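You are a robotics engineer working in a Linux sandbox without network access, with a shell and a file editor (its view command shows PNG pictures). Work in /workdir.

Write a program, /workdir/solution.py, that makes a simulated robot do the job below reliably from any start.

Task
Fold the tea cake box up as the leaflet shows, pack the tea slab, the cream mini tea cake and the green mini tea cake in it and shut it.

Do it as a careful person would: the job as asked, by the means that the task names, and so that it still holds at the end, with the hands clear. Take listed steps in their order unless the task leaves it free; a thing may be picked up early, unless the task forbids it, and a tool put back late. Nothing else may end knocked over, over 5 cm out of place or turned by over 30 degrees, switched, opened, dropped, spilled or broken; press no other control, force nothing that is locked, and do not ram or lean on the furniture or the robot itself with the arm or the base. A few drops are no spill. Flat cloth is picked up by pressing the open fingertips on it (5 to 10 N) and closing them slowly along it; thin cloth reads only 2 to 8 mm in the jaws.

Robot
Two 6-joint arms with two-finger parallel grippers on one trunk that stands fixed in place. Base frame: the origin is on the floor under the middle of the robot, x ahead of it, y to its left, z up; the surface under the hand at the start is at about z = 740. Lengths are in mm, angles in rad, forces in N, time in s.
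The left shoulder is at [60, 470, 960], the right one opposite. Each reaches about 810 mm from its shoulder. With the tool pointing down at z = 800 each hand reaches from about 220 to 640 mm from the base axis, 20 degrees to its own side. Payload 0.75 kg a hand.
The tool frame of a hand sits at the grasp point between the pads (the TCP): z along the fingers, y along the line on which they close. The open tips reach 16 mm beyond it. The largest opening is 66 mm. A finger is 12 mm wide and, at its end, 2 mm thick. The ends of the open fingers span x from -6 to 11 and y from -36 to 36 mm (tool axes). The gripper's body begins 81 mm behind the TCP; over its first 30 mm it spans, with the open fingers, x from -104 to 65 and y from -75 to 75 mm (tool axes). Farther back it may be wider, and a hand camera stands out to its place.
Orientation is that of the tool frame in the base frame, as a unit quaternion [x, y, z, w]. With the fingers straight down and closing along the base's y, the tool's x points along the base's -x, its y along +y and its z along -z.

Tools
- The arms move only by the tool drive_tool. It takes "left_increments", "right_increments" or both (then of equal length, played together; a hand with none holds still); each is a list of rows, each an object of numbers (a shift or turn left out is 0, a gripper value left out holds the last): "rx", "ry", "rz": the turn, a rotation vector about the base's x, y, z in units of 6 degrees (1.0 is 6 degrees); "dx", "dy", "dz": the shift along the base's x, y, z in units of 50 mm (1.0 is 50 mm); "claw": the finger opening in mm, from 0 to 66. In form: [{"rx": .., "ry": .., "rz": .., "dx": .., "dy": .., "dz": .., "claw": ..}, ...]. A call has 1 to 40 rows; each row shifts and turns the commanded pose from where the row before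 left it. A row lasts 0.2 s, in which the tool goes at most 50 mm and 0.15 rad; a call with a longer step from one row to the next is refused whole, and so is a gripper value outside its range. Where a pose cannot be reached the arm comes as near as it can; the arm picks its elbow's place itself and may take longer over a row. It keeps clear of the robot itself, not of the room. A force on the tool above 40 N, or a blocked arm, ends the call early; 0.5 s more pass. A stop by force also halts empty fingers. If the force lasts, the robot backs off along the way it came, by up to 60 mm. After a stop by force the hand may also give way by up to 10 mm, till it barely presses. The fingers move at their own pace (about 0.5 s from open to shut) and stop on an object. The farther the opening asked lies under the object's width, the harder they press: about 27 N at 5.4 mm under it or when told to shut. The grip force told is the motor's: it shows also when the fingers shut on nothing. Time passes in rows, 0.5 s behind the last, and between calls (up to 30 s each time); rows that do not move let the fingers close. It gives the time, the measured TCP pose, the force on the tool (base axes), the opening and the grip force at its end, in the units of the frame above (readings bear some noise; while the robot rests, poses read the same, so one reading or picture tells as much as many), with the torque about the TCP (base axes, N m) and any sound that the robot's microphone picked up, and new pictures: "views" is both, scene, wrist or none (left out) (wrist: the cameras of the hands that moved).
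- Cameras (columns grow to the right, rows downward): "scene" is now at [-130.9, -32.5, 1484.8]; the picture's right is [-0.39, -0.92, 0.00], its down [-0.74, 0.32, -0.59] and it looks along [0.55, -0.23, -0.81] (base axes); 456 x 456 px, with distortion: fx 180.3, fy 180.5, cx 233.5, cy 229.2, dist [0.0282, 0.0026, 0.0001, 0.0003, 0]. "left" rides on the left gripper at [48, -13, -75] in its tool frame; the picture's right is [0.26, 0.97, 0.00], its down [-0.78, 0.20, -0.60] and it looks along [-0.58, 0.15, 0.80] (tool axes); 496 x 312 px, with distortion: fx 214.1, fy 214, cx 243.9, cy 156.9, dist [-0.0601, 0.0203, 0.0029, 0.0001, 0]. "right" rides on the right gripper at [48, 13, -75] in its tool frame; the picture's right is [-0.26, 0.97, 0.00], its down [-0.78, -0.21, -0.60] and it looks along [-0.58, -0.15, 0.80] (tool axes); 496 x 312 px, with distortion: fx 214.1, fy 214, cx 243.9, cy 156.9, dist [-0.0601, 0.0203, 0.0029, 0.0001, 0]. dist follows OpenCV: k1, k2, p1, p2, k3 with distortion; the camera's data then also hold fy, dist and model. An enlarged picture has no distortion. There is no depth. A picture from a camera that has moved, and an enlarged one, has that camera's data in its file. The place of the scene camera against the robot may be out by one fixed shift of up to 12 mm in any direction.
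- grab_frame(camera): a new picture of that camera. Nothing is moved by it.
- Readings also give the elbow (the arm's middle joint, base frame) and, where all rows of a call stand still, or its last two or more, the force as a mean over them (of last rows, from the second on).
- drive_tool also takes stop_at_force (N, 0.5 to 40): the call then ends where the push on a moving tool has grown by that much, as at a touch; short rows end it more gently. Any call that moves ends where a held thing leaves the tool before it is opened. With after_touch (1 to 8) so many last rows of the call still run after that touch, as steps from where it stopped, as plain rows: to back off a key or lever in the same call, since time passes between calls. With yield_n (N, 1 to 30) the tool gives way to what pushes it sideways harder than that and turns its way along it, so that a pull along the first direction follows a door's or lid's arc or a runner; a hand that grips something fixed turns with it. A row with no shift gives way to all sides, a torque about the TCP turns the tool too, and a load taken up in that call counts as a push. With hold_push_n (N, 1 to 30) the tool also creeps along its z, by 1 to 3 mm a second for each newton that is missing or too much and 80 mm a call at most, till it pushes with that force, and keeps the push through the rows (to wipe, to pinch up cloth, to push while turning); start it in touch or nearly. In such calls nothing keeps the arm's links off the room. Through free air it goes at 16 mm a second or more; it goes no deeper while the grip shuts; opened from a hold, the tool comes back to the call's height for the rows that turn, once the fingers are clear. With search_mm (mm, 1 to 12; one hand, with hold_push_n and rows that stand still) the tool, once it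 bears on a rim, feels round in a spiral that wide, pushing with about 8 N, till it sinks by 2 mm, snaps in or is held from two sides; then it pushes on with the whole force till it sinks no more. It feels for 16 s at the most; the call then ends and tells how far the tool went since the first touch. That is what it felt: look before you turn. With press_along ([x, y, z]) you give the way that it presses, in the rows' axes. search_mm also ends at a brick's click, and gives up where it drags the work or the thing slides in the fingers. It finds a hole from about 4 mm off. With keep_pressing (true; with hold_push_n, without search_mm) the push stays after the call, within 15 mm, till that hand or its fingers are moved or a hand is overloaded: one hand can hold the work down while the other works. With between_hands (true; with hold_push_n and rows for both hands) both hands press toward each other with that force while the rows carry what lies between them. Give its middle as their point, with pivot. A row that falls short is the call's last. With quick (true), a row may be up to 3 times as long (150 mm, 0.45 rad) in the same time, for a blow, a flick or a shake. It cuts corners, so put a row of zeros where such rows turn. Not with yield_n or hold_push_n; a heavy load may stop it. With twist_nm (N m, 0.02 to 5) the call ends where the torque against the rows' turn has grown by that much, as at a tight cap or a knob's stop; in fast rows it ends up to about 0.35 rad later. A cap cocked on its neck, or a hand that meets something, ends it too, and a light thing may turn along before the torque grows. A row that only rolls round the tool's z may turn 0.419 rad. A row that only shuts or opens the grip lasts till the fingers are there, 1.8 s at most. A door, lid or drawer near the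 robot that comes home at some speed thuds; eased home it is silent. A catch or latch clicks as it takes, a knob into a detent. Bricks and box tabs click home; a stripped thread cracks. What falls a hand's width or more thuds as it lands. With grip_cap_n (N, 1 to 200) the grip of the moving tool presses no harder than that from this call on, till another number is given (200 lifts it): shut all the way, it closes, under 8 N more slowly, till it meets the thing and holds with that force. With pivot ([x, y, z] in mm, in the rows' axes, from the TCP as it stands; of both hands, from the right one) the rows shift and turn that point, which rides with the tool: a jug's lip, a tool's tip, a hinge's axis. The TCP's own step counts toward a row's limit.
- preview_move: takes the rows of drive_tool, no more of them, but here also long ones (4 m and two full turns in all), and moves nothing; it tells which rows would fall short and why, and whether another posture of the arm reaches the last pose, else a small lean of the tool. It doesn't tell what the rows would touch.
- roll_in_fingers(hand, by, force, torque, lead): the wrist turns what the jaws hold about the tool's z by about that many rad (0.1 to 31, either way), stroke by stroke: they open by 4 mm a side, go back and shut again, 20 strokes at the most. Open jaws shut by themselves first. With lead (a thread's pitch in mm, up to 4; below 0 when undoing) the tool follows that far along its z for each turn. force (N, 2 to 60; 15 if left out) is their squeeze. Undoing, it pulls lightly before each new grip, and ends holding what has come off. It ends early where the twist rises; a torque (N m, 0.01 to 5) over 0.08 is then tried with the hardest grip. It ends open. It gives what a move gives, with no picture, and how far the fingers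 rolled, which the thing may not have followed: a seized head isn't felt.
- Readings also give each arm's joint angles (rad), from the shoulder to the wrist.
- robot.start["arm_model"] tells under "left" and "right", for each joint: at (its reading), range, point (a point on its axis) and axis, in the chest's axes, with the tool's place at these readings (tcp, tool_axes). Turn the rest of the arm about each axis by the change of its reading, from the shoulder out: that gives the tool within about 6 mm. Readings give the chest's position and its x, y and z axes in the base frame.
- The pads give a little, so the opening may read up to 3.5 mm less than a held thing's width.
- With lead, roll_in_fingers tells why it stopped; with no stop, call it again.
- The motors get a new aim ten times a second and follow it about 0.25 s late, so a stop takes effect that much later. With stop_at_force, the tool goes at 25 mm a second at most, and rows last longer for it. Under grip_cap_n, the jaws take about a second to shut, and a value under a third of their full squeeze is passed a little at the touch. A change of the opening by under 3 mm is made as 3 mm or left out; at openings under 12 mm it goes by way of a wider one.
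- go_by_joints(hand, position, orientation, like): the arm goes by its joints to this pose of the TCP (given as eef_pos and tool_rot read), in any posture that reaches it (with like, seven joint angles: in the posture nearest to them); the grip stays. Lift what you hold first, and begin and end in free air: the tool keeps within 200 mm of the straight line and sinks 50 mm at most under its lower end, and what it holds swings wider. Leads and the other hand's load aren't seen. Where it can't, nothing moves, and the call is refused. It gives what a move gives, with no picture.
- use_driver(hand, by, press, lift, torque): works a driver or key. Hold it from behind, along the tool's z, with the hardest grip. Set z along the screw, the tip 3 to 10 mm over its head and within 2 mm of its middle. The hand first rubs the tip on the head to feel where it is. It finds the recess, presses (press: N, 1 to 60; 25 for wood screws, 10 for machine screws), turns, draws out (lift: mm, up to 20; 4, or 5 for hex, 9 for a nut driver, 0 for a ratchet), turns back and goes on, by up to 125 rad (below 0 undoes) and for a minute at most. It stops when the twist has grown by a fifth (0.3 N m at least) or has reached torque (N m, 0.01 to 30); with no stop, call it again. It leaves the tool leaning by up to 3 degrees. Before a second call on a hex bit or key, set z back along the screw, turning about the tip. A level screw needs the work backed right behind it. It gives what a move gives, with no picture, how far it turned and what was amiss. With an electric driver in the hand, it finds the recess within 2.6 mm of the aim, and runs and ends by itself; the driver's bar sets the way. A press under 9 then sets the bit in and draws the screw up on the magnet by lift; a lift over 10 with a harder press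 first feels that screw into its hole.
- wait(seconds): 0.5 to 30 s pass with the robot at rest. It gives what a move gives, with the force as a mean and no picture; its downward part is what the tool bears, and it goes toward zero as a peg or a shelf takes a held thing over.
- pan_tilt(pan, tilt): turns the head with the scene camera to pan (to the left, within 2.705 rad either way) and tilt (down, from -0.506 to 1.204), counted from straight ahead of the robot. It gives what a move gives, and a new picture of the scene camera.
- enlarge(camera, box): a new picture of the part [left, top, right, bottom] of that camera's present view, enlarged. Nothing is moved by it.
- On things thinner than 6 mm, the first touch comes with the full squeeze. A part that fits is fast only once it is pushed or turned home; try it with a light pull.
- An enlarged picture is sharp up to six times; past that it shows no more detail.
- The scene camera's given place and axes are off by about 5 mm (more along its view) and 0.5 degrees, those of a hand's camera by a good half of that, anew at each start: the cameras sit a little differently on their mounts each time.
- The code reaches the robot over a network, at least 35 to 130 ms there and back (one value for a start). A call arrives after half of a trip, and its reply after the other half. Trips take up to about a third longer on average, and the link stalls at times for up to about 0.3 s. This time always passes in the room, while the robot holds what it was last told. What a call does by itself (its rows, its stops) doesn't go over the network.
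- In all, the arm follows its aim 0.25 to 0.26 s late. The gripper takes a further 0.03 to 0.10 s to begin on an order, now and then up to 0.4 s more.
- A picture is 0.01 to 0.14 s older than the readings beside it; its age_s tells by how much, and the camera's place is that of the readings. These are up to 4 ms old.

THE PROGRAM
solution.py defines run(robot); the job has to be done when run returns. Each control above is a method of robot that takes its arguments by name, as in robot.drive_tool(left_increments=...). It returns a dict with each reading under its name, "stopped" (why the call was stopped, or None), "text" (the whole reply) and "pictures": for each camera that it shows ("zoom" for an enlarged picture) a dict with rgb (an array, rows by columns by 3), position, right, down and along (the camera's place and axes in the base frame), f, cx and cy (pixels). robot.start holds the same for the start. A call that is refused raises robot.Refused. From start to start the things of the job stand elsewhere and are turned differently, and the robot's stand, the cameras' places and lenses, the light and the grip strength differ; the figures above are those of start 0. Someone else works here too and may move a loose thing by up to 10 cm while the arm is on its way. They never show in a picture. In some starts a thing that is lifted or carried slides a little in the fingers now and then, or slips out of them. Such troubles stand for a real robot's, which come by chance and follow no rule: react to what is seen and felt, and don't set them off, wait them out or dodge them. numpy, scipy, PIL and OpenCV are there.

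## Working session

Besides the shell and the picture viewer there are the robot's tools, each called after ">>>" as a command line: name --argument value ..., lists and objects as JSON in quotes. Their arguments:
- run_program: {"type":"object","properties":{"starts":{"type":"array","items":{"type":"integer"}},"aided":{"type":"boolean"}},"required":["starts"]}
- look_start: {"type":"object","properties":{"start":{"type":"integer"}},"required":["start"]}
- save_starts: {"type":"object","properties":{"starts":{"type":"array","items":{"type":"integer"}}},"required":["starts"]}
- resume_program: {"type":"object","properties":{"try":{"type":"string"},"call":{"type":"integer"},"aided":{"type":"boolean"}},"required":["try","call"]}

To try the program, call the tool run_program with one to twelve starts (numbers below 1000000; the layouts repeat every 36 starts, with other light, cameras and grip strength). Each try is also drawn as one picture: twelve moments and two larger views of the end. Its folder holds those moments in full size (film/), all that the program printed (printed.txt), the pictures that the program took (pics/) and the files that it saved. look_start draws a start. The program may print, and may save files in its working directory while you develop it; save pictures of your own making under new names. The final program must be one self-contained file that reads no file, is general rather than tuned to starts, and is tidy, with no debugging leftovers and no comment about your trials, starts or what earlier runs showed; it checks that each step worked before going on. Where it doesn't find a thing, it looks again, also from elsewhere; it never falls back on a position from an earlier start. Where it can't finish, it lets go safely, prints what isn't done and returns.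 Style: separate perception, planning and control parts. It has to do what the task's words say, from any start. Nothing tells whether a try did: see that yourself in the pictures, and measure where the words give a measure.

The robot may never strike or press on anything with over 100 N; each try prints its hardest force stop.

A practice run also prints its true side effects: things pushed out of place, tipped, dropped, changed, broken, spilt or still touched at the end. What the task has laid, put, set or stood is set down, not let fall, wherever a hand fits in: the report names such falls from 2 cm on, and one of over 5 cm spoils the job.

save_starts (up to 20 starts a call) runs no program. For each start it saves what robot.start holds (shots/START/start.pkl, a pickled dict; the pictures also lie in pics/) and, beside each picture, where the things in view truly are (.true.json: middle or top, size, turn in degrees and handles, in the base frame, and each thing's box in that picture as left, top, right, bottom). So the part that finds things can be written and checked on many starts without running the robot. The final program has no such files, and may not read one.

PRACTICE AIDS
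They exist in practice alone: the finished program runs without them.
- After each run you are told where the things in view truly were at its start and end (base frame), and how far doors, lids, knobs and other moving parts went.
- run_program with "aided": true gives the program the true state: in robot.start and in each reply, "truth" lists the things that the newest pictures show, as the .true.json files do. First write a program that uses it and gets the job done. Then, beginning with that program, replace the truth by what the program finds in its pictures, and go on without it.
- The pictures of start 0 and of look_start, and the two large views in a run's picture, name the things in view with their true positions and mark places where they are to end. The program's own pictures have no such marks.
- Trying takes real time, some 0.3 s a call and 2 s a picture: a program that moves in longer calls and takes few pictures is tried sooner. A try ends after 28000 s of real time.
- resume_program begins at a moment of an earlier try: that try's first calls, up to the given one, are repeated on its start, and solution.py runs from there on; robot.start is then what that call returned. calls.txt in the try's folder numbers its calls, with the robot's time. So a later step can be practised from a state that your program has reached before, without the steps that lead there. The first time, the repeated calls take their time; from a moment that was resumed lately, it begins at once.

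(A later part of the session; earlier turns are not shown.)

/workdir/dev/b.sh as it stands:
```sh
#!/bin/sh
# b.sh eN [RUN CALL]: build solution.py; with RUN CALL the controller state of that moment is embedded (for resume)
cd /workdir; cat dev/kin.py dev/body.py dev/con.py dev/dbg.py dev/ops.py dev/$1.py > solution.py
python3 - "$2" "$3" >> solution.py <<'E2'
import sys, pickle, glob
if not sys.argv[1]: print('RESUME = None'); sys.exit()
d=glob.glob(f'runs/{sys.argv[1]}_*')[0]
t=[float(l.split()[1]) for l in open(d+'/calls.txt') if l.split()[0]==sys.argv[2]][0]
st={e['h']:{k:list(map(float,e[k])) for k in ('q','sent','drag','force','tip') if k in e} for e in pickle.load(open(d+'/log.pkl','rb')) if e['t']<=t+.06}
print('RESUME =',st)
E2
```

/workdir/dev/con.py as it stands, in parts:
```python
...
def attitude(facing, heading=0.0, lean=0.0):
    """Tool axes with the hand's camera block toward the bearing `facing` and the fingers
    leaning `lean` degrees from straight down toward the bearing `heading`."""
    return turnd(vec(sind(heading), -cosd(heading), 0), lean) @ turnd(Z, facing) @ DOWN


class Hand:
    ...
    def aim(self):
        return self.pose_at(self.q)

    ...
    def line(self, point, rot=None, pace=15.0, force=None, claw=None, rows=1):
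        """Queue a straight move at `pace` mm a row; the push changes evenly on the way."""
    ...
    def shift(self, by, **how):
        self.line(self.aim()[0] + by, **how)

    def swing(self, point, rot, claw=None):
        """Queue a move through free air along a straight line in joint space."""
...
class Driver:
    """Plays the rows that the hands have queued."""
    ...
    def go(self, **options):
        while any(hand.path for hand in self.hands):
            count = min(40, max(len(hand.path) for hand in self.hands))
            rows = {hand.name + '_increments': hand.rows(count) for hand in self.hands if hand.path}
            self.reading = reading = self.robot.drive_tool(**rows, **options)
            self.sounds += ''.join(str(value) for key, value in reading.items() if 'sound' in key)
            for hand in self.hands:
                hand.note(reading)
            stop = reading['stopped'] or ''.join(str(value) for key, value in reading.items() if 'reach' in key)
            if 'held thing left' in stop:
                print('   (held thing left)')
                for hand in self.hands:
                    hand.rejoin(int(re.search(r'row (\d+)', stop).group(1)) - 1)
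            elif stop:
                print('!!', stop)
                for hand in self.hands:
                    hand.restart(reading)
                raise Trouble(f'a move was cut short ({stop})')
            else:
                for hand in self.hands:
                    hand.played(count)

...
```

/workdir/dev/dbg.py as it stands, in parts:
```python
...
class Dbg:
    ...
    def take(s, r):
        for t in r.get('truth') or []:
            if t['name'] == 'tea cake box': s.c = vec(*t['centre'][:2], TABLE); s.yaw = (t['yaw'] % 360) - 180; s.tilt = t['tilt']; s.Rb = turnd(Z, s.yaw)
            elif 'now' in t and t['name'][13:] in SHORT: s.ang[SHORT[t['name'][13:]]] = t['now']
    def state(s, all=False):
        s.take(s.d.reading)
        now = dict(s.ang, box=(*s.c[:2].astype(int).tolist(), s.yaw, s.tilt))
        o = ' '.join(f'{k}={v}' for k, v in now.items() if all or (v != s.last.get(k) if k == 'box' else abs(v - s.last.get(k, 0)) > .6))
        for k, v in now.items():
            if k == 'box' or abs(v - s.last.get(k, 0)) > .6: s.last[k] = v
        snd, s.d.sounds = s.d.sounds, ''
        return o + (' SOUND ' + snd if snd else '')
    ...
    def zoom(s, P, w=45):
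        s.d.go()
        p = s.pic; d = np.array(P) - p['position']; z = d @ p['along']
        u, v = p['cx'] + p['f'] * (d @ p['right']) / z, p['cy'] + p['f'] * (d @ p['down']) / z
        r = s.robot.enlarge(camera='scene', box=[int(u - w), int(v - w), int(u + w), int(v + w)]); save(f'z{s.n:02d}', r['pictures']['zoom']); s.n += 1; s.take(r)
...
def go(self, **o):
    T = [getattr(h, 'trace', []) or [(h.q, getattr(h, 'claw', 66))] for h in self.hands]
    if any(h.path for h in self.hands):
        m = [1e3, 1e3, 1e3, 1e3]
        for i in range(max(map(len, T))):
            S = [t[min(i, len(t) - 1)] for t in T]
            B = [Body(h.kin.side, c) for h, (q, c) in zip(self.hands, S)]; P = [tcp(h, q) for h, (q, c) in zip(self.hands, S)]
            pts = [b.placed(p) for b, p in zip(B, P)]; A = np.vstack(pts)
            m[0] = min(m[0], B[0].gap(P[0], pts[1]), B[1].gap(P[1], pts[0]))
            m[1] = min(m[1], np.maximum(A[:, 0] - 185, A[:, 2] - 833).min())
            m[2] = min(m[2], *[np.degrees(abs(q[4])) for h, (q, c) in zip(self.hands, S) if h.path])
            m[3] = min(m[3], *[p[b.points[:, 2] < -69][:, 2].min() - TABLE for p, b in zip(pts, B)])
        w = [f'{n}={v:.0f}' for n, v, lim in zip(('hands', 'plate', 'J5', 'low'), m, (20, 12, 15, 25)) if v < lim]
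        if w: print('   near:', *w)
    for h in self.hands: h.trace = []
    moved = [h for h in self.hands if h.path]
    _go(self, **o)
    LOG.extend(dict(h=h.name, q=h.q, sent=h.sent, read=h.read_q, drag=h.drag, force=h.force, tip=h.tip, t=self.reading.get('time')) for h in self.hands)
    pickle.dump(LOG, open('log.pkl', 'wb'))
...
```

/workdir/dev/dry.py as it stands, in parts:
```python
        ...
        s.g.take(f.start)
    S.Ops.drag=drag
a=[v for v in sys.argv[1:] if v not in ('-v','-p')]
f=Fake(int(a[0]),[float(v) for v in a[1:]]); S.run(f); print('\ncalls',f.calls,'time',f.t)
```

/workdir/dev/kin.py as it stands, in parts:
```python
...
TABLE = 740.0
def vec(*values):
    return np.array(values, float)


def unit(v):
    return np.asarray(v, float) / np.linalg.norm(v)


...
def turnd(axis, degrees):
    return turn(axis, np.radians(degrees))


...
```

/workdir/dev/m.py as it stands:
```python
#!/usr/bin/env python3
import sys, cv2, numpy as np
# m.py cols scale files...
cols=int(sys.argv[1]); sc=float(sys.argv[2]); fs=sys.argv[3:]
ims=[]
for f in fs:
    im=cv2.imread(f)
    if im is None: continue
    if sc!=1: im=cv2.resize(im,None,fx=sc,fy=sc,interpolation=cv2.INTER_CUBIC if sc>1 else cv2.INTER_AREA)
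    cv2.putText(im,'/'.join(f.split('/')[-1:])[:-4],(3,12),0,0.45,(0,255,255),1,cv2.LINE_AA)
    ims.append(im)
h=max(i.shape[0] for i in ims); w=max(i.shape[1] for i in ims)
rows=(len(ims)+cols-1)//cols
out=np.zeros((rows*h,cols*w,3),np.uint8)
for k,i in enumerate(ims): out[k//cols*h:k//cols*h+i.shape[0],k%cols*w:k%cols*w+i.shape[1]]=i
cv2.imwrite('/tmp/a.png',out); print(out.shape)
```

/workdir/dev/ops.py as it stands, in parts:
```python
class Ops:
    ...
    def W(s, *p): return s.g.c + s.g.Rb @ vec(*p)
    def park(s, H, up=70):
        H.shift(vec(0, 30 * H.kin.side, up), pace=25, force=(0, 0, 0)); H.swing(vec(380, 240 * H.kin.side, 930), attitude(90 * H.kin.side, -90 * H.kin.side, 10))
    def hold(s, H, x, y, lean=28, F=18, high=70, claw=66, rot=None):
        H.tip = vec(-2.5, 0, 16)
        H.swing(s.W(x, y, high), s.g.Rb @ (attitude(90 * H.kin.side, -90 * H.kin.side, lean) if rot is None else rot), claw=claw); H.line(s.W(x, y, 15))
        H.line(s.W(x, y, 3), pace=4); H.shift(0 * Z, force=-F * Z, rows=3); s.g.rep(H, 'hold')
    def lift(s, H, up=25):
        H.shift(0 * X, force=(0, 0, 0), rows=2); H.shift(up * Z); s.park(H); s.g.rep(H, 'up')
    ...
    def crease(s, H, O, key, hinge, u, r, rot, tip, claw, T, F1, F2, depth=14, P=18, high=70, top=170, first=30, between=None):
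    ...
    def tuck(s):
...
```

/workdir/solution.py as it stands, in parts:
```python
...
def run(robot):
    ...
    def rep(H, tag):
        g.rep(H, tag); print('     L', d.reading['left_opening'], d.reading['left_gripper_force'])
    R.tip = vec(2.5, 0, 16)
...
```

>>> resume_program --try "027_start5" --call 100 --aided true

```text
start 5: the program ran to its end; ended at 288 s after 17 calls; force stops 0; side effects: cake box front is still touched; cake box inner is still touched; picture: runs/032_start5/film.png
truly, at the start (base frame, mm): tea cake box middle [394.0, 104.0, 741.0], turned 177.0 degrees; tea slab middle [381.0, -268.0, 750.0], turned 155.0 degrees; tea cake box inside top [393.0, 102.0, 743.0], turned 177.0 degrees; mini tea cake middle [490.0, -294.0, 750.0], turned -36.0 degrees; mini tea cake middle [350.0, -437.0, 750.0], turned 154.0 degrees; tea cake box back wall middle [389.0, 12.0, 741.0], turned to -0.0 degrees (shut 90.0, open 0.0); tea cake box right back ear middle [268.0, 19.0, 741.0], turned to 0.0 degrees (shut 90.0, open 0.0); tea cake box right side middle [272.0, 110.0, 741.0], turned to 0.0 degrees (shut 90.0, open 0.0); tea cake box lid middle [385.0, -74.0, 741.0], turned to -0.0 degrees (shut 90.0, open 0.0); tea cake box right lid wing middle [274.0, -71.0, 741.0], turned to 0.0 degrees (shut 90.0, open 0.0); tea cake box front wall middle [398.0, 196.0, 741.0], turned to -0.0 degrees (shut 90.0, open 0.0); tea cake box right front ear middle [277.0, 202.0, 741.0], turned to -0.0 degrees (shut 90.0, open 0.0); tea cake box left back ear middle [510.0, 7.0, 741.0], turned to 0.0 degrees (shut 90.0, open 0.0); tea cake box left side middle [515.0, 98.0, 741.0], turned to 0.0 degrees (shut 90.0, open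 0.0); tea cake box wall top middle [400.0, 224.0, 741.0], turned to -0.0 degrees (shut 90.0, open 0.0); tea cake box left lid wing middle [495.0, -83.0, 741.0], turned to 0.0 degrees (shut 90.0, open 0.0)
truly, at the end (base frame, mm): tea cake box middle [418.0, 190.0, 920.0], turned -134.0 degrees; tea slab middle [384.0, -277.0, 750.0], turned 160.0 degrees; mini tea cake middle [490.0, -294.0, 750.0], turned -36.0 degrees; mini tea cake middle [350.0, -437.0, 750.0], turned 154.0 degrees; tea cake box front wall middle [377.0, 245.0, 935.0], turned to 90.2 degrees (shut 90.0, open 0.0); tea cake box inner wall middle [386.0, 241.0, 940.0], turned to 120.8 degrees (shut 90.0, open 0.0); tea cake box wall top middle [389.0, 257.0, 957.0], turned to 46.9 degrees (shut 90.0, open 0.0); tea cake box right front ear middle [342.0, 205.0, 978.0], turned to 89.8 degrees (shut 90.0, open 0.0); tea cake box right side middle [374.0, 146.0, 999.0], turned to 87.5 degrees (shut 90.0, open 0.0); tea cake box left side middle [481.0, 258.0, 880.0], turned to 87.4 degrees (shut 90.0, open 0.0); tea cake box right back ear middle [438.0, 120.0, 987.0], turned to 86.6 degrees (shut 90.0, open 0.0); tea cake box left back ear middle [518.0, 198.0, 902.0], turned to 79.5 degrees (shut 90.0, open 0.0); tea cake box back wall middle [487.0, 129.0, 925.0], turned to -3.6 degrees (shut 90.0, open 0.0); tea cake box lid middle [550.0, 69.0, 925.0], turned to -1.9 degrees (shut 90.0, open 0.0); tea cake box right lid wing middle [491.0, 4.0, 992.0], turned to 0.2 degrees (shut 90.0, open 0.0); tea cake box left lid wing middle [612.0, 131.0, 857.0], turned to 0.3 degrees (shut 90.0, open 0.0)
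truly, parts that move: tea cake box back wall turns from 90 (shut) to 0 (open) degrees: -0 at the start, -3.6 to 3.9 on the way, -3.6 at the end; tea cake box right back ear turns from 90 (shut) to 0 (open) degrees: 0 at the start, 0 to 86.9 on the way, 86.6 at the end; tea cake box right side turns from 90 (shut) to 0 (open) degrees: 0 at the start, 0 to 88.4 on the way, 87.5 at the end; tea cake box lid turns from 90 (shut) to 0 (open) degrees: -0 at the start, -1.9 to 0.3 on the way, -1.9 at the end; tea cake box right lid wing turns from 90 (shut) to 0 (open) degrees: 0 at the start, 0 to 0.2 on the way, 0.2 at the end; tea cake box front wall turns from 90 (shut) to 0 (open) degrees: -0 at the start, -0 to 90.5 on the way, 90.2 at the end; tea cake box right front ear turns from 90 (shut) to 0 (open) degrees: -0 at the start, -0 to 89.8 on the way, 89.8 at the end; tea cake box left back ear turns from 90 (shut) to 0 (open) degrees: 0 at the start, 0 to 79.8 on the way, 79.5 at the end
   near: hands=0
up r [  -9.4 -111.    73. ] e [-0.4 -0.8 -4.2] F [ 6  5 -3] fw=90.5 inn=120.8 top=58.6 bw=3.9 Nbe=86.9 Fbe=79.8 NS=87.9 FS=87.9 box=(371, 52, 8.0, 4)
     L 8.8 33.2
loose l [-4.  62.6  8.4] e [-0.1  2.  -3.6] F [ 6 -6 -4] inn=121.9 top=48.8 bw=0.6 box=(388, 60, 10.0, 1)
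     L 15.5 3.0
loose l [-3.9 62.4  6. ] e [-0.8  0.7 -2.4] F [ 5 -6 -2] box=(388, 61, 11.0, 0)
     L 15.5 2.8
   near: hands=7
over r [-84.5  59.5  56.4] e [-2.5 -0.5 -1.6] F [-1 -4  2] top=49.4
     L 15.5 3.1
   near: hands=7
press 10 r [-84.2  59.5  55.7] e [-2.2  0.5  0.7] F [ 2  7 12] inn=121.0 top=50.5 bw=-0.3
     L 15.2 1.8
   near: hands=7
press 15 r [-84.2  58.9  55.5] e [-2.2 -0.1  0.5] F [-2 -5 16] inn=118.6 top=53.7
     L 15.0 1.5
   near: hands=7
press 20 r [-84.2  58.8  55.2] e [-2.2 -0.2  0.2] F [ 2  1 20] inn=115.0 top=57.8
     L 14.8 0.4
   near: hands=7
press 25 r [-84.1  57.9  54.4] e [-2.1 -1.1 -0.6] F [-1 -4 24] inn=107.6 top=66.0
     L 14.8 0.5
   near: hands=7
press 30 r [-84.1  57.6  53.9] e [-2.1 -1.4 -1.1] F [ 5 12 33] inn=104.4 top=69.3
     L 14.8 0.2
   near: hands=7
press 34 r [-84.1  57.5  53.9] e [-2.1 -1.5 -1.1] F [ 2  8 36] 
     L 14.8 0.3
   near: hands=7
press 38 r [-83.2  58.9  53.9] e [-2.3 -1.5 -1.1] F [-2 -7 38] box=(388, 61, 12.0, 0)
     L 14.8 0.2
   near: hands=7
open l [-2.3 63.8  6.3] e [-0.3  2.1 -2. ] F [ 0  0 -1] inn=103.7 top=69.9
     L 29.8 0.2
   near: hands=7
up r [ -76.1 -302.   186.9] e [ 0.3 -2.5 -3.1] F [5 4 0] fw=88.3 inn=102.0 top=50.6 NS=87.3 FS=87.3 box=(387, 69, 13.0, 0)
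up l [ 10.   63.4 186.8] e [-0.3  0.7 -3.2] F [ 5 -4  0] fw=90.2 inn=120.8 top=46.8 bw=-3.6 lid=-1.9 box=(418, 189, 46.0, 38)
fw=90.2 inn=120.8 top=46.8 bw=-3.6 Nbe=86.6 Fbe=79.5 NS=87.5 FS=87.4 lid=-1.9 Nw=0.2 Fw=0.3 flap=0.0 Nfe=89.8 box=(418, 189, 46.0, 38)
```

```bash
cd /workdir && tail -18 runs/032_start5/calls.txt | tr '\n' ';'; cat > dev/e19.py <<'EOF'
def run(robot):
    o = Ops(robot); d, L, R, g, W = o.d, o.L, o.R, o.g, o.W
    def rep(H, tag):
        g.rep(H, tag); print('     L', d.reading['left_opening'], d.reading['left_gripper_force'])
    L.shift(0 * X, claw=0, rows=8); d.go(grip_cap_n=8); rep(L, 'pinch8'); print(d.reading['text'][-300:])
    L.shift(0 * X, claw=0, rows=8); d.go(grip_cap_n=15); rep(L, 'pinch15')
    L.shift(0 * X, claw=0, rows=8); d.go(grip_cap_n=200); rep(L, 'pinch')
    L.shift(0 * X, claw=30, rows=4); rep(L, 'open')
    g.zoom(W(0, 60, 20))
    R.shift(0 * X, force=0 * Z, rows=2); R.shift(20 * Z); R.shift(vec(0, -100, 20)); R.swing(vec(380, -240, 930), attitude(-90, 90, 10)); g.rep(R, 'up')
    L.shift(0 * X, claw=60, rows=3); L.shift(75 * Z); L.swing(vec(380, 240, 930), attitude(90, -90, 10)); g.rep(L, 'up')
    g.zoom(W(0, 0, 20)); print(g.state(True))
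EOF
sh dev/b.sh e19 032 110
```

```text
100 255.4 s drive_tool;101 256.5 s pan_tilt;102 259.2 s drive_tool;103 261.7 s drive_tool;104 262.9 s drive_tool;105 267.3 s drive_tool;106 268.5 s drive_tool;107 269.7 s drive_tool;108 270.9 s drive_tool;109 272.1 s drive_tool;110 273.3 s drive_tool;111 274.5 s drive_tool;112 275.9 s drive_tool;113 276.0 s enlarge;114 277.9 s drive_tool;115 283.2 s drive_tool;116 287.7 s drive_tool;117 287.8 s enlarge;
```

>>> resume_program --try "032_start5" --call 110 --aided true

```text
start 5: the program ran to its end; ended at 294 s after 9 calls; force stops 0; side effects: none; picture: runs/033_start5/film.png
truly, at the start (base frame, mm): tea cake box middle [394.0, 104.0, 741.0], turned 177.0 degrees; tea slab middle [381.0, -268.0, 750.0], turned 155.0 degrees; tea cake box inside top [393.0, 102.0, 743.0], turned 177.0 degrees; mini tea cake middle [490.0, -294.0, 750.0], turned -36.0 degrees; mini tea cake middle [350.0, -437.0, 750.0], turned 154.0 degrees; tea cake box back wall middle [389.0, 12.0, 741.0], turned to -0.0 degrees (shut 90.0, open 0.0); tea cake box right back ear middle [268.0, 19.0, 741.0], turned to 0.0 degrees (shut 90.0, open 0.0); tea cake box right side middle [272.0, 110.0, 741.0], turned to 0.0 degrees (shut 90.0, open 0.0); tea cake box lid middle [385.0, -74.0, 741.0], turned to -0.0 degrees (shut 90.0, open 0.0); tea cake box right lid wing middle [274.0, -71.0, 741.0], turned to 0.0 degrees (shut 90.0, open 0.0); tea cake box front wall middle [398.0, 196.0, 741.0], turned to -0.0 degrees (shut 90.0, open 0.0); tea cake box right front ear middle [277.0, 202.0, 741.0], turned to -0.0 degrees (shut 90.0, open 0.0); tea cake box left back ear middle [510.0, 7.0, 741.0], turned to 0.0 degrees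 (shut 90.0, open 0.0); tea cake box left side middle [515.0, 98.0, 741.0], turned to 0.0 degrees (shut 90.0, open 0.0); tea cake box wall top middle [400.0, 224.0, 741.0], turned to -0.0 degrees (shut 90.0, open 0.0); tea cake box left lid wing middle [495.0, -83.0, 741.0], turned to 0.0 degrees (shut 90.0, open 0.0)
truly, at the end (base frame, mm): tea cake box middle [388.0, 60.0, 742.0], turned -169.0 degrees; tea slab middle [384.0, -277.0, 750.0], turned 160.0 degrees; tea cake box inside top [388.0, 59.0, 743.0], turned -169.0 degrees; mini tea cake middle [490.0, -294.0, 750.0], turned -36.0 degrees; mini tea cake middle [350.0, -437.0, 750.0], turned 154.0 degrees; tea cake box wall top middle [375.0, 123.0, 792.0], turned to 81.3 degrees (shut 90.0, open 0.0); tea cake box front wall middle [375.0, 126.0, 767.0], turned to 89.5 degrees (shut 90.0, open 0.0); tea cake box lid flap middle [439.0, -195.0, 742.0], turned to 0.0 degrees (shut 90.0, open 0.0); tea cake box inner wall middle [376.0, 119.0, 768.0], turned to 97.8 degrees (shut 90.0, open 0.0); tea cake box right lid wing middle [315.0, -139.0, 742.0], turned to 0.2 degrees (shut 90.0, open 0.0); tea cake box lid middle [423.0, -114.0, 741.0], turned to 0.0 degrees (shut 90.0, open 0.0); tea cake box left side middle [483.0, 79.0, 767.0], turned to 89.0 degrees (shut 90.0, open 0.0); tea cake box right side middle [293.0, 41.0, 767.0], turned to 89.0 degrees (shut 90.0, open 0.0); leaflet middle [647.0, 286.0, 873.0], turned -81.0 degrees; tea cake box right back ear middle [333.0, -17.0, 767.0], turned to 86.8 degrees (shut 90.0, open 0.0); tea cake box left lid wing middle [532.0, -96.0, 742.0], turned to 0.3 degrees (shut 90.0, open 0.0)
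truly, parts that move: tea cake box back wall turns from 90 (shut) to 0 (open) degrees: -0 at the start, -0.3 to 3.9 on the way, -0.1 at the end; tea cake box right back ear turns from 90 (shut) to 0 (open) degrees: 0 at the start, 0 to 86.9 on the way, 86.8 at the end; tea cake box right side turns from 90 (shut) to 0 (open) degrees: 0 at the start, 0 to 89 on the way, 89 at the end; tea cake box lid turns from 90 (shut) to 0 (open) degrees: -0 at the start, -0 to 0.3 on the way, 0 at the end; tea cake box right lid wing turns from 90 (shut) to 0 (open) degrees: 0 at the start, 0 to 0.2 on the way, 0.2 at the end; tea cake box front wall turns from 90 (shut) to 0 (open) degrees: -0 at the start, -0 to 90.5 on the way, 89.5 at the end; tea cake box right front ear turns from 90 (shut) to 0 (open) degrees: -0 at the start, -0 to -0 on the way, -0 at the end; tea cake box left back ear turns from 90 (shut) to 0 (open) degrees: 0 at the start, 0 to 79.8 on the way, 79.6 at the end
   near: hands=-10
pinch8 l [-2.6 63.7  6.3] e [-0.6  2.  -2.1] F [ 3 -4  0] fw=90.5 inn=104.5 top=69.4 NS=88.3 FS=88.3 Nbe=86.8 Fbe=79.7 box=(388, 61, 12.0, 0)
     L 14.0 6.9
ngles: [1.253, 1.012, 0.0, 0.784, -0.234, 1.183, 2.361]
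right_elbow: [148.9, -198.0, 1068.0]
left joints allow a turn about the tool's z of: [2.793, -2.094]
chest position: [-0.3, -0.1, 960.0]
chest axes: [[1.0, 0.0, 0.0003], [0.0, 1.0, 0.0001], [-0.0003, -0.0001, 1.0]]
head pan, tilt: [0.15, 0.949]
   near: hands=-10
pinch15 l [-2.6 64.3  6.3] e [-0.6  2.5 -2.1] F [ 4 -2 -1] inn=106.2 top=68.7
     L 12.5 14.4
   near: hands=-10
pinch l [-3.9 66.3  6. ] e [-1.   3.6 -2.4] F [ 3 -3  0] inn=109.0 top=71.2 box=(388, 60, 11.0, 0)
     L 8.2 32.7
   near: hands=-10
open l [-3.7 66.2  6.1] e [-0.8  3.5 -2.3] F [ 2 -2 -1] inn=98.4 top=82.0 NS=88.9 FS=88.9
     L 30.2 0.1
   near: hands=-10
up r [ -64.7 -294.1  185.9] e [ 0.4 -1.1 -4.1] F [ 5  3 -1] fw=89.5 inn=97.8 top=81.3
up l [ 26.4 178.7 186.2] e [-0.1  0.4 -3.8] F [ 6 -3  0] 
fw=89.5 inn=97.8 top=81.3 NS=89.0 FS=89.0 Nbe=86.8 Fbe=79.6 bw=-0.1 lid=0.0 Nw=0.2 Fw=0.3 flap=0.0 box=(388, 60, 11.0, 0)
```

```bash
cd /workdir && grep -rn -i "sound\|click\|heard" runs/033_start5/*.txt | head; python3 dev/m.py 2 1 runs/033_start5/z00.png runs/033_start5/z01.png
tail -10 runs/033_start5/calls.txt | tr '\n' ';'
```

```text
(456, 912, 3)
110 273.3 s drive_tool;111 274.4 s pan_tilt;112 276.9 s drive_tool;113 279.2 s drive_tool;114 281.5 s drive_tool;115 283.1 s drive_tool;116 283.2 s enlarge;117 288.5 s drive_tool;118 293.9 s drive_tool;119 294.0 s enlarge;
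```

View /tmp/a.png

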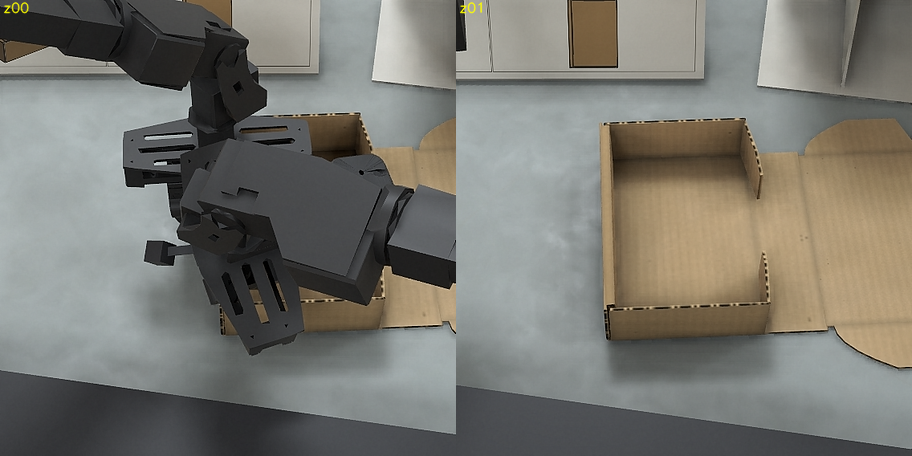

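```bash
cd /workdir && python3 - <<'EOF'
s=open('dev/con.py').read()
s=s.replace("""self.sounds += ''.join(str(value) for key, value in reading.items() if 'sound' in key)""","""self.sounds += ' '.join(line for line in reading['text'].splitlines() if re.search('click|thud|crack|sound|heard', line))""")
open('dev/con.py','w').write(s)
s=open('dev/b.sh').read()
s=s.replace("for k in ('q','sent','drag','force','tip') if k in e}","for k in ('q','sent','drag','force','tip') if k in e}|({'claw':e['claw']} if 'claw' in e else {})")
open('dev/b.sh','w').write(s)
s=open('dev/dbg.py').read()
s=s.replace("tip=h.tip, t=","tip=h.tip, claw=getattr(h, 'claw', 66), t=")
open('dev/dbg.py','w').write(s)
EOF
cat > dev/e19.py <<'EOF'
def run(robot):
    o = Ops(robot); d, L, R, g, W = o.d, o.L, o.R, o.g, o.W
    R.claw = 0
    def rep(H, tag):
        g.rep(H, tag); print('     L', d.reading['left_opening'], d.reading['left_gripper_force'], [k for k in d.reading if not k.startswith(('left_', 'right_', 'chest'))])
    L.shift(0 * X, claw=0, rows=4); d.go(grip_cap_n=200); rep(L, 'pinch')
    L.shift(0 * X, claw=30, rows=4); rep(L, 'open')
    R.shift(0 * X, force=-36 * Z, rows=3); rep(R, 'more')
    R.shift(0 * X, force=0 * Z, rows=2); R.shift(20 * Z); rep(R, 'up')
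    print(g.state(True))
EOF
sh dev/b.sh e19 033 113
```

```text
(no output)
```

>>> resume_program --try "033_start5" --call 113 --aided true

```text
start 5: the program ran to its end; ended at 286 s after 5 calls; force stops 0; side effects: none; picture: runs/034_start5/film.png
truly, at the start (base frame, mm): tea cake box middle [394.0, 104.0, 741.0], turned 177.0 degrees; tea slab middle [381.0, -268.0, 750.0], turned 155.0 degrees; tea cake box inside top [393.0, 102.0, 743.0], turned 177.0 degrees; mini tea cake middle [490.0, -294.0, 750.0], turned -36.0 degrees; mini tea cake middle [350.0, -437.0, 750.0], turned 154.0 degrees; tea cake box back wall middle [389.0, 12.0, 741.0], turned to -0.0 degrees (shut 90.0, open 0.0); tea cake box right back ear middle [268.0, 19.0, 741.0], turned to 0.0 degrees (shut 90.0, open 0.0); tea cake box right side middle [272.0, 110.0, 741.0], turned to 0.0 degrees (shut 90.0, open 0.0); tea cake box lid middle [385.0, -74.0, 741.0], turned to -0.0 degrees (shut 90.0, open 0.0); tea cake box right lid wing middle [274.0, -71.0, 741.0], turned to 0.0 degrees (shut 90.0, open 0.0); tea cake box front wall middle [398.0, 196.0, 741.0], turned to -0.0 degrees (shut 90.0, open 0.0); tea cake box right front ear middle [277.0, 202.0, 741.0], turned to -0.0 degrees (shut 90.0, open 0.0); tea cake box left back ear middle [510.0, 7.0, 741.0], turned to 0.0 degrees (shut 90.0, open 0.0); tea cake box left side middle [515.0, 98.0, 741.0], turned to 0.0 degrees (shut 90.0, open 0.0); tea cake box wall top middle [400.0, 224.0, 741.0], turned to -0.0 degrees (shut 90.0, open 0.0); tea cake box left lid wing middle [495.0, -83.0, 741.0], turned to 0.0 degrees (shut 90.0, open 0.0)
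truly, at the end (base frame, mm): tea cake box middle [388.0, 60.0, 742.0], turned -169.0 degrees; tea slab middle [384.0, -277.0, 750.0], turned 160.0 degrees; tea cake box inside top [388.0, 59.0, 743.0], turned -169.0 degrees; mini tea cake middle [490.0, -294.0, 750.0], turned -36.0 degrees; tea cake box front wall middle [375.0, 126.0, 767.0], turned to 89.5 degrees (shut 90.0, open 0.0); tea cake box inner wall middle [376.0, 119.0, 768.0], turned to 96.5 degrees (shut 90.0, open 0.0); tea cake box wall top middle [375.0, 123.0, 792.0], turned to 82.6 degrees (shut 90.0, open 0.0); tea cake box right front ear middle [309.0, 109.0, 767.0], turned to 89.6 degrees (shut 90.0, open 0.0); tea cake box right side middle [293.0, 41.0, 767.0], turned to 89.0 degrees (shut 90.0, open 0.0); tea cake box left side middle [483.0, 80.0, 767.0], turned to 89.0 degrees (shut 90.0, open 0.0); tea cake box left back ear middle [469.0, 7.0, 767.0], turned to 79.6 degrees (shut 90.0, open 0.0); tea cake box back wall middle [406.0, -29.0, 742.0], turned to -0.0 degrees (shut 90.0, open 0.0); tea cake box lid middle [423.0, -114.0, 741.0], turned to 0.0 degrees (shut 90.0, open 0.0); tea cake box right lid wing middle [315.0, -139.0, 742.0], turned to 0.2 degrees (shut 90.0, open 0.0); tea cake box left lid wing middle [532.0, -95.0, 742.0], turned to 0.3 degrees (shut 90.0, open 0.0); leaflet middle [647.0, 286.0, 873.0], turned -81.0 degrees
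truly, parts that move: tea cake box back wall turns from 90 (shut) to 0 (open) degrees: -0 at the start, -0.1 to -0 on the way, -0 at the end; tea cake box right back ear turns from 90 (shut) to 0 (open) degrees: 0 at the start, 0 to 86.8 on the way, 86.8 at the end; tea cake box right side turns from 90 (shut) to 0 (open) degrees: 0 at the start, 0 to 89 on the way, 89 at the end; tea cake box lid turns from 90 (shut) to 0 (open) degrees: -0 at the start, -0 to 0.1 on the way, 0 at the end; tea cake box right lid wing turns from 90 (shut) to 0 (open) degrees: 0 at the start, 0 to 0.2 on the way, 0.2 at the end; tea cake box front wall turns from 90 (shut) to 0 (open) degrees: -0 at the start, -0 to 90.6 on the way, 89.5 at the end; tea cake box right front ear turns from 90 (shut) to 0 (open) degrees: -0 at the start, -0 to 90.1 on the way, 89.6 at the end; tea cake box left back ear turns from 90 (shut) to 0 (open) degrees: 0 at the start, 0 to 79.7 on the way, 79.6 at the end
   near: hands=7
pinch l [-4.1 65.5  6.2] e [-1.1  3.8 -2.2] F [ 2 -1  0] fw=90.3 inn=108.6 top=71.6 Nfe=89.8 NS=88.4 FS=88.4 Nbe=86.8 Fbe=79.6 box=(388, 61, 11.0, 0)
     L 8.2 33.0 ['stopped', 'text', 'time', "left joints allow a turn about the tool's z of", 'head pan, tilt', 'truth', 'pictures']
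   near: hands=7
open l [-4.  65.4  6.3] e [-1.   3.8 -2.1] F [ 0  0 -1] inn=98.2 top=82.2 SOUND heard: click, click
     L 30.2 0.1 ['stopped', 'text', 'time', "left joints allow a turn about the tool's z of", 'head pan, tilt', 'heard', 'truth', 'pictures']
   near: hands=7
more r [-84.5  56.   52.2] e [-2.5 -3.  -2.8] F [-3 -9 34] inn=96.8 top=83.6
     L 30.2 0.0 ['stopped', 'text', 'time', "right joints allow a turn about the tool's z of", 'head pan, tilt', 'truth', 'pictures']
   near: hands=7
up r [-84.8  59.1  71.7] e [-3.  -0.9 -3.3] F [ 0 -1 -3] fw=89.5 top=82.6 box=(388, 60, 11.0, 0)
     L 30.2 0.1 ['stopped', 'text', 'time', "right joints allow a turn about the tool's z of", 'head pan, tilt', 'truth', 'pictures']
fw=89.5 inn=96.5 top=82.6 Nfe=89.6 NS=89.0 FS=89.0 Nbe=86.8 Fbe=79.6 bw=-0.0 lid=0.0 Nw=0.2 Fw=0.3 box=(388, 60, 11.0, 0)
```

```bash
cd /workdir
python3 - <<'EOF'
s=open('dev/ops.py').read()
s+='''    def move(s, H, x, y, yaw, F=8):
        g = s.g; H.shift(0 * Z, force=-F * Z, rows=2); s.d.go(); g.take(s.d.reading)
        p, rot = H.aim(); T = turnd(Z, yaw - g.yaw); goal = vec(x, y, TABLE) + T @ (p - g.c)
        H.shift(0 * Z, force=-F * Z + 3 * unit(goal - p), rows=1); H.line(goal, T @ rot, pace=5); H.shift(0 * Z, force=-F * Z, rows=2); g.rep(H, 'moved')
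        if hasattr(s, 'fake'): s.fake(x, y, yaw)
'''
open('dev/ops.py','w').write(s)
s=open('dev/dry.py').read()
s=s.replace("    S.Ops.drag=drag\n","""    S.Ops.drag=drag
    def fake(s,x,y,yaw):
        for t in f.start['truth']:
            if t['name']=='tea cake box': t['centre'][:2]=[x,y]; t['yaw']=180+yaw
        s.g.take(f.start)
    S.Ops.fake=fake
""")
open('dev/dry.py','w').write(s)
EOF
cat > dev/e20.py <<'EOF'
def run(robot):
    o = Ops(robot); d, L, R, g, W = o.d, o.L, o.R, o.g, o.W
    o.hold(L, 0, -20, lean=8, F=8, high=90); o.move(L, 415, 140, 0); o.lift(L, 90)
    o.hold(L, 0, -135, high=90)
    o.crease(R, L, 'Nw', (-92.7, -193), -X, 41.8, turnd(Y, -10) @ attitude(-90, 90, 24), vec(-2.5, -31.5, 16), 66, 4.5, 10, 6, depth=10)
    o.park(R); d.go(); o.move(L, 375, 130, 0); L.shift(0 * Z, force=-18 * Z, rows=2)
    o.crease(R, L, 'Fw', (92.7, -193), X, 41.8, turnd(Y, 10) @ attitude(-90, 90, 24), vec(-2.5, 31.5, 16), 66, 4.5, 10, 6, depth=10)
    o.park(R); d.go()
    o.crease(R, L, 'flap', (0, -240), -Y, 41, attitude(0, 90, 20), vec(2.5, -12.5, 16), 28, 7.5, 15, 7, depth=10, top=120)
    o.park(R); d.go(); o.lift(L, 90)
    g.zoom(W(0, -80, 20), 55)
EOF
sh dev/b.sh e20; python3 dev/dry.py 5 388 60 11 -p 2>&1 | tail -40 | cut -c1-250
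```

```text
zero left [ 0.  0.  0. -0.  0.  0.]
zero right [ 0.  0.  0. -0.  0.  0.]
hold; moved; up; hold;    near: J5=12
down;    near: J5=12
in 10;    near: J5=13
arc;    polar [41.8 30. ]
   near: J5=12
off;    near: J5=12
in 12;    near: J5=13
arc;    polar [41.8 30. ]
   near: J5=12
off;    near: J5=12
in 14;    near: J5=13
arc;    polar [41.8 30. ]
   near: J5=12
off;    near: J5=12
in 6;    near: J5=13
push40; push94; push170.0; flat; done; moved; down; in 10; arc;    polar [41.8 30. ]
off; in 12; arc;    polar [41.8 30. ]
off; in 14; arc;    polar [41.8 30. ]
off; in 6; push40; push94; push170.0; flat; done; down; in 15; arc;    polar [41. 30.]
off; in 7; push40; push94; push120.0; done; up; 
calls 54 time 142.00000000000009
```

```bash
cd /workdir && sed -i 's/turnd(Y, -10) @ attitude(-90, 90, 24)/turnd(Y, -10) @ attitude(-90, 90, 28)/' dev/e20.py && sh dev/b.sh e20; python3 dev/dry.py 5 388 60 11 -p 2>&1 | grep -o "near:.*" | sort | uniq -c
```

```text
      4 near: J5=10
      1 near: J5=15
      8 near: J5=9
```

>>> resume_program --try "033_start5" --call 119 --aided true

```text
start 5: the program crashed; ended at 353 s after 21 calls; force stops 0; side effects: cake box lid is still touched; cake box right back ear is still touched; picture: runs/035_start5/film.png
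truly, at the start (base frame, mm): tea cake box middle [394.0, 104.0, 741.0], turned 177.0 degrees; tea slab middle [381.0, -268.0, 750.0], turned 155.0 degrees; tea cake box inside top [393.0, 102.0, 743.0], turned 177.0 degrees; mini tea cake middle [490.0, -294.0, 750.0], turned -36.0 degrees; mini tea cake middle [350.0, -437.0, 750.0], turned 154.0 degrees; tea cake box back wall middle [389.0, 12.0, 741.0], turned to -0.0 degrees (shut 90.0, open 0.0); tea cake box right back ear middle [268.0, 19.0, 741.0], turned to 0.0 degrees (shut 90.0, open 0.0); tea cake box right side middle [272.0, 110.0, 741.0], turned to 0.0 degrees (shut 90.0, open 0.0); tea cake box lid middle [385.0, -74.0, 741.0], turned to -0.0 degrees (shut 90.0, open 0.0); tea cake box right lid wing middle [274.0, -71.0, 741.0], turned to 0.0 degrees (shut 90.0, open 0.0); tea cake box front wall middle [398.0, 196.0, 741.0], turned to -0.0 degrees (shut 90.0, open 0.0); tea cake box right front ear middle [277.0, 202.0, 741.0], turned to -0.0 degrees (shut 90.0, open 0.0); tea cake box left back ear middle [510.0, 7.0, 741.0], turned to 0.0 degrees (shut 90.0, open 0.0); tea cake box left side middle [515.0, 98.0, 741.0], turned to 0.0 degrees (shut 90.0, open 0.0); tea cake box wall top middle [400.0, 224.0, 741.0], turned to -0.0 degrees (shut 90.0, open 0.0); tea cake box left lid wing middle [495.0, -83.0, 741.0], turned to 0.0 degrees (shut 90.0, open 0.0)
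truly, at the end (base frame, mm): tea cake box middle [357.0, 122.0, 742.0], turned -171.0 degrees; tea slab middle [384.0, -277.0, 750.0], turned 160.0 degrees; tea cake box inside top [358.0, 120.0, 743.0], turned -171.0 degrees; mini tea cake middle [490.0, -294.0, 750.0], turned -36.0 degrees; mini tea cake middle [350.0, -437.0, 750.0], turned 154.0 degrees; tea cake box back wall middle [373.0, 31.0, 741.0], turned to -0.0 degrees (shut 90.0, open 0.0); tea cake box lid middle [387.0, -54.0, 741.0], turned to 0.0 degrees (shut 90.0, open 0.0); tea cake box right back ear middle [300.0, 47.0, 767.0], turned to 88.3 degrees (shut 90.0, open 0.0); tea cake box left back ear middle [437.0, 66.0, 767.0], turned to 79.6 degrees (shut 90.0, open 0.0); tea cake box right lid wing middle [297.0, -72.0, 760.0], turned to 92.6 degrees (shut 90.0, open 0.0); tea cake box left lid wing middle [496.0, -39.0, 742.0], turned to 0.4 degrees (shut 90.0, open 0.0); tea cake box lid flap middle [400.0, -135.0, 742.0], turned to 0.4 degrees (shut 90.0, open 0.0); tea cake box right side middle [262.0, 106.0, 767.0], turned to 88.9 degrees (shut 90.0, open 0.0); tea cake box left side middle [453.0, 138.0, 767.0], turned to 88.9 degrees (shut 90.0, open 0.0); tea cake box inner wall middle [348.0, 180.0, 768.0], turned to 97.9 degrees (shut 90.0, open 0.0); tea cake box wall top middle [347.0, 184.0, 792.0], turned to 81.1 degrees (shut 90.0, open 0.0)
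truly, parts that move: tea cake box back wall turns from 90 (shut) to 0 (open) degrees: -0 at the start, -0.2 to -0 on the way, -0 at the end; tea cake box right back ear turns from 90 (shut) to 0 (open) degrees: 0 at the start, 0 to 88.3 on the way, 88.3 at the end; tea cake box right side turns from 90 (shut) to 0 (open) degrees: 0 at the start, 0 to 89 on the way, 88.9 at the end; tea cake box lid turns from 90 (shut) to 0 (open) degrees: -0 at the start, -0 to 0.2 on the way, 0 at the end; tea cake box right lid wing turns from 90 (shut) to 0 (open) degrees: 0 at the start, 0 to 172 on the way, 92.6 at the end; tea cake box front wall turns from 90 (shut) to 0 (open) degrees: -0 at the start, -0 to 90.5 on the way, 89.5 at the end; tea cake box right front ear turns from 90 (shut) to 0 (open) degrees: -0 at the start, -0 to 90 on the way, 89.6 at the end; tea cake box left back ear turns from 90 (shut) to 0 (open) degrees: 0 at the start, 0 to 79.7 on the way, 79.6 at the end
.0, 0)
moved l [ 3.8 -0.1  2.4] e [ 0.3  2.7 -0.6] F [ 3 -3  2] box=(411, 122, 11.0, 0)
up l [ -6.  120.6 194.1] e [ 2.  -1.2  4.1] F [ 6 -3  0] 
hold l [  -0.6 -132.9    1.5] e [-0.6  2.1 -1.5] F [-3  3 19] 
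down r [-141.7 -191.1    0.1] e [0.8 1.9 3.1] F [-3 -6 15] 
in 10 r [-129.7 -193.6    0.8] e [ 4.8 -0.6  0.6] F [-10  -3   8] 
arc r [-125.4 -194.4   16.3] e [ 3.5 -5.4 -4.8] F [-15  -6  -3] Nw=22.0 box=(409, 122, 13.0, 0)
   polar [36.3 26.3]
off r [-147.5 -188.9    0.2] e [-0.3 -0.5  0.1] F [ 2 -2  7] Nw=5.1
in 6 r [-128.8 -194.5    0.7] e [10.4 -5.9  0.6] F [-3  0  1] 
push40 r [-123.9 -193.1   17.9] e [-6.  -4.  -7.5] F [-12  -8  -3] Nw=30.6 box=(410, 122, 13.0, 0)
push94 r [ -85.9 -188.2   33.2] e [-0.2  2.1  1.1] F [-9 -4  3] Nw=95.6
push170.0 r [ -57.7 -188.    10.9] e [-1.1  3.4  1.6] F [-4 -2  6] Nw=165.8
flat r [ -56.9 -188.2    7. ] e [-0.9  3.1  2.9] F [-6 -5 22] Nw=172.0
done r [-114.7 -190.    92.2] e [-1.4 -0.6 -0.7] F [ 5  3 -2] Nw=92.7
moved l [  -7.1 -124.1    2.1] e [-0.8  2.4 -0.9] F [ 3 -3  3] Nbe=88.3 box=(357, 122, 9.0, 0)
Traceback (most recent call last):
  File "solution.py", line 505, in run
    o.crease(R, L, 'Fw', (92.7, -193), X, 41.8, turnd(Y, 10) @ attitude(-90, 90, 24), vec(-2.5, 31.5, 16), 66, 4.5, 10, 6, depth=10)
    ~~~~~~~~^^^^^^^^^^^^^^^^^^^^^^^^^^^^^^^^^^^^^^^^^^^^^^^^^^^^^^^^^^^^^^^^^^^^^^^^^^^^^^^^^^^^^^^^^^^^^^^^^^^^^^^^^^^^^^^^^^^^^^^^
  File "solution.py", line 404, in crease
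    H.line(h + u * (r + 8) - 3 * Z, pace=3); H.shift(0 * Z, force=-4 * Z, rows=2); g.rep(H, 'down')
    ~~~~~~^^^^^^^^^^^^^^^^^^^^^^^^^^^^^^^^^
  File "solution.py", line 241, in line
    self.to(p0 + (point - p0) * t, from_rotvec(spin * t) @ r0, f0 + (f1 - f0) * t, claw)
    ~~~~~~~^^^^^^^^^^^^^^^^^^^^^^^^^^^^^^^^^^^^^^^^^^^^^^^^^^^^^^^^^^^^^^^^^^^^^^^^^^^^^
  File "solution.py", line 231, in to
    self.step(self.solve(point, self.aim()[1] if rot is None else rot, self.q), force, claw)
              ~~~~~~~~~~^^^^^^^^^^^^^^^^^^^^^^^^^^^^^^^^^^^^^^^^^^^^^^^^^^^^^^
  File "solution.py", line 189, in solve
    raise Trouble(f'the {self.name} hand cannot reach {np.round(point)} {np.degrees(q)} {short}')
<run_path>.Trouble: the right hand cannot reach [528. -46. 742.] [ 35.   68.4  35.6  26.7  75.4 111.4] -13.704431594651851
```

```bash
cd /workdir && cut -c1-170 runs/035_start5/printed.txt | head -32; python3 dev/m.py 1 1 runs/035_start5/z00.png
```

```text
zero left [ -4.1 -14.3  13.2  -0.1  -1.8   2.2]
zero right [ -6.  -11.3   5.5   4.2   4.5  -4.1]
hold l [ -2.6 -20.4   2.3] e [-2.6 -0.4 -0.7] F [-2  2  8] top=81.3 fw=89.5 inn=97.8 Nfe=89.6 FS=89.0 NS=89.0 Nbe=86.8 Fbe=79.6 box=(388, 60, 11.0, 0)
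moved l [ 3.8 -0.1  2.4] e [ 0.3  2.7 -0.6] F [ 3 -3  2] box=(411, 122, 11.0, 0)
up l [ -6.  120.6 194.1] e [ 2.  -1.2  4.1] F [ 6 -3  0] 
hold l [  -0.6 -132.9    1.5] e [-0.6  2.1 -1.5] F [-3  3 19] 
down r [-141.7 -191.1    0.1] e [0.8 1.9 3.1] F [-3 -6 15] 
in 10 r [-129.7 -193.6    0.8] e [ 4.8 -0.6  0.6] F [-10  -3   8] 
arc r [-125.4 -194.4   16.3] e [ 3.5 -5.4 -4.8] F [-15  -6  -3] Nw=22.0 box=(409, 122, 13.0, 0)
   polar [36.3 26.3]
off r [-147.5 -188.9    0.2] e [-0.3 -0.5  0.1] F [ 2 -2  7] Nw=5.1
in 6 r [-128.8 -194.5    0.7] e [10.4 -5.9  0.6] F [-3  0  1] 
push40 r [-123.9 -193.1   17.9] e [-6.  -4.  -7.5] F [-12  -8  -3] Nw=30.6 box=(410, 122, 13.0, 0)
push94 r [ -85.9 -188.2   33.2] e [-0.2  2.1  1.1] F [-9 -4  3] Nw=95.6
push170.0 r [ -57.7 -188.    10.9] e [-1.1  3.4  1.6] F [-4 -2  6] Nw=165.8
flat r [ -56.9 -188.2    7. ] e [-0.9  3.1  2.9] F [-6 -5 22] Nw=172.0
done r [-114.7 -190.    92.2] e [-1.4 -0.6 -0.7] F [ 5  3 -2] Nw=92.7
moved l [  -7.1 -124.1    2.1] e [-0.8  2.4 -0.9] F [ 3 -3  3] Nbe=88.3 box=(357, 122, 9.0, 0)
Traceback (most recent call last):
  File "solution.py", line 505, in run
    o.crease(R, L, 'Fw', (92.7, -193), X, 41.8, turnd(Y, 10) @ attitude(-90, 90, 24), vec(-2.5, 31.5, 16), 66, 4.5, 10, 6, depth=10)
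    ~~~~~~~~^^^^^^^^^^^^^^^^^^^^^^^^^^^^^^^^^^^^^^^^^^^^^^^^^^^^^^^^^^^^^^^^^^^^^^^^^^^^^^^^^^^^^^^^^^^^^^^^^^^^^^^^^^^^^^^^^^^^^^^^
  File "solution.py", line 404, in crease
    H.line(h + u * (r + 8) - 3 * Z, pace=3); H.shift(0 * Z, force=-4 * Z, rows=2); g.rep(H, 'down')
    ~~~~~~^^^^^^^^^^^^^^^^^^^^^^^^^^^^^^^^^
  File "solution.py", line 241, in line
    self.to(p0 + (point - p0) * t, from_rotvec(spin * t) @ r0, f0 + (f1 - f0) * t, claw)
Traceback (most recent call last):
  File "/workdir/dev/m.py", line 12, in <module>
    h=max(i.shape[0] for i in ims); w=max(i.shape[1] for i in ims)
ValueError: max() iterable argument is empty
```

```bash
cd /workdir && tail -5 runs/035_start5/calls.txt | tr '\n' ';'; python3 - <<'EOF'
s=open('dev/ops.py').read()
s+='''    def carry(s, x, y, yaw):
        g, L = s.g, s.L; L.tip = vec(2.5, 0, 16)
        L.swing(s.W(0, 63.5, 90), g.Rb @ attitude(0), claw=40); L.line(s.W(0, 63.5, 28)); L.shift(0 * X, claw=0, rows=5); g.rep(L, 'grip')
        p, rot = L.aim(); T = turnd(Z, yaw - g.yaw); goal = vec(x, y, TABLE) + T @ (p - g.c)
        L.line(goal, T @ rot, pace=10); L.shift(0 * X, rows=1); L.shift(0 * X, claw=40, rows=4); L.shift(60 * Z); g.rep(L, 'carried')
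        if hasattr(s, 'fake'): s.fake(x, y, yaw)
'''
open('dev/ops.py','w').write(s)
EOF
cat > dev/e20.py <<'EOF'
def run(robot):
    o = Ops(robot); d, L, R, g, W = o.d, o.L, o.R, o.g, o.W
    o.lift(L, 90); o.carry(380, 115, 0); o.park(L); o.hold(L, 0, -142, high=90)
    o.crease(R, L, 'Fw', (92.7, -193), X, 41.8, turnd(Y, 10) @ attitude(-90, 90, 24), vec(-2.5, 31.5, 16), 66, 4.5, 10, 6, depth=10)
    o.park(R); d.go()
    o.crease(R, L, 'flap', (0, -240), -Y, 41, attitude(0, 90, 20), vec(2.5, -12.5, 16), 28, 7.5, 15, 7, depth=10, top=120)
    o.park(R); d.go(); o.lift(L, 90)
    g.zoom(W(0, -80, 20), 55)
EOF
sh dev/b.sh e20; python3 dev/dry.py 5 410 122 13 -p 2>&1 | grep -o "near:.*\|Trou.*" | sort | uniq -c;  sh dev/b.sh e20 035 138
```

```text
136 341.8 s drive_tool;137 345.1 s drive_tool;138 347.9 s drive_tool;139 348.9 s drive_tool;140 353.0 s drive_tool;
```

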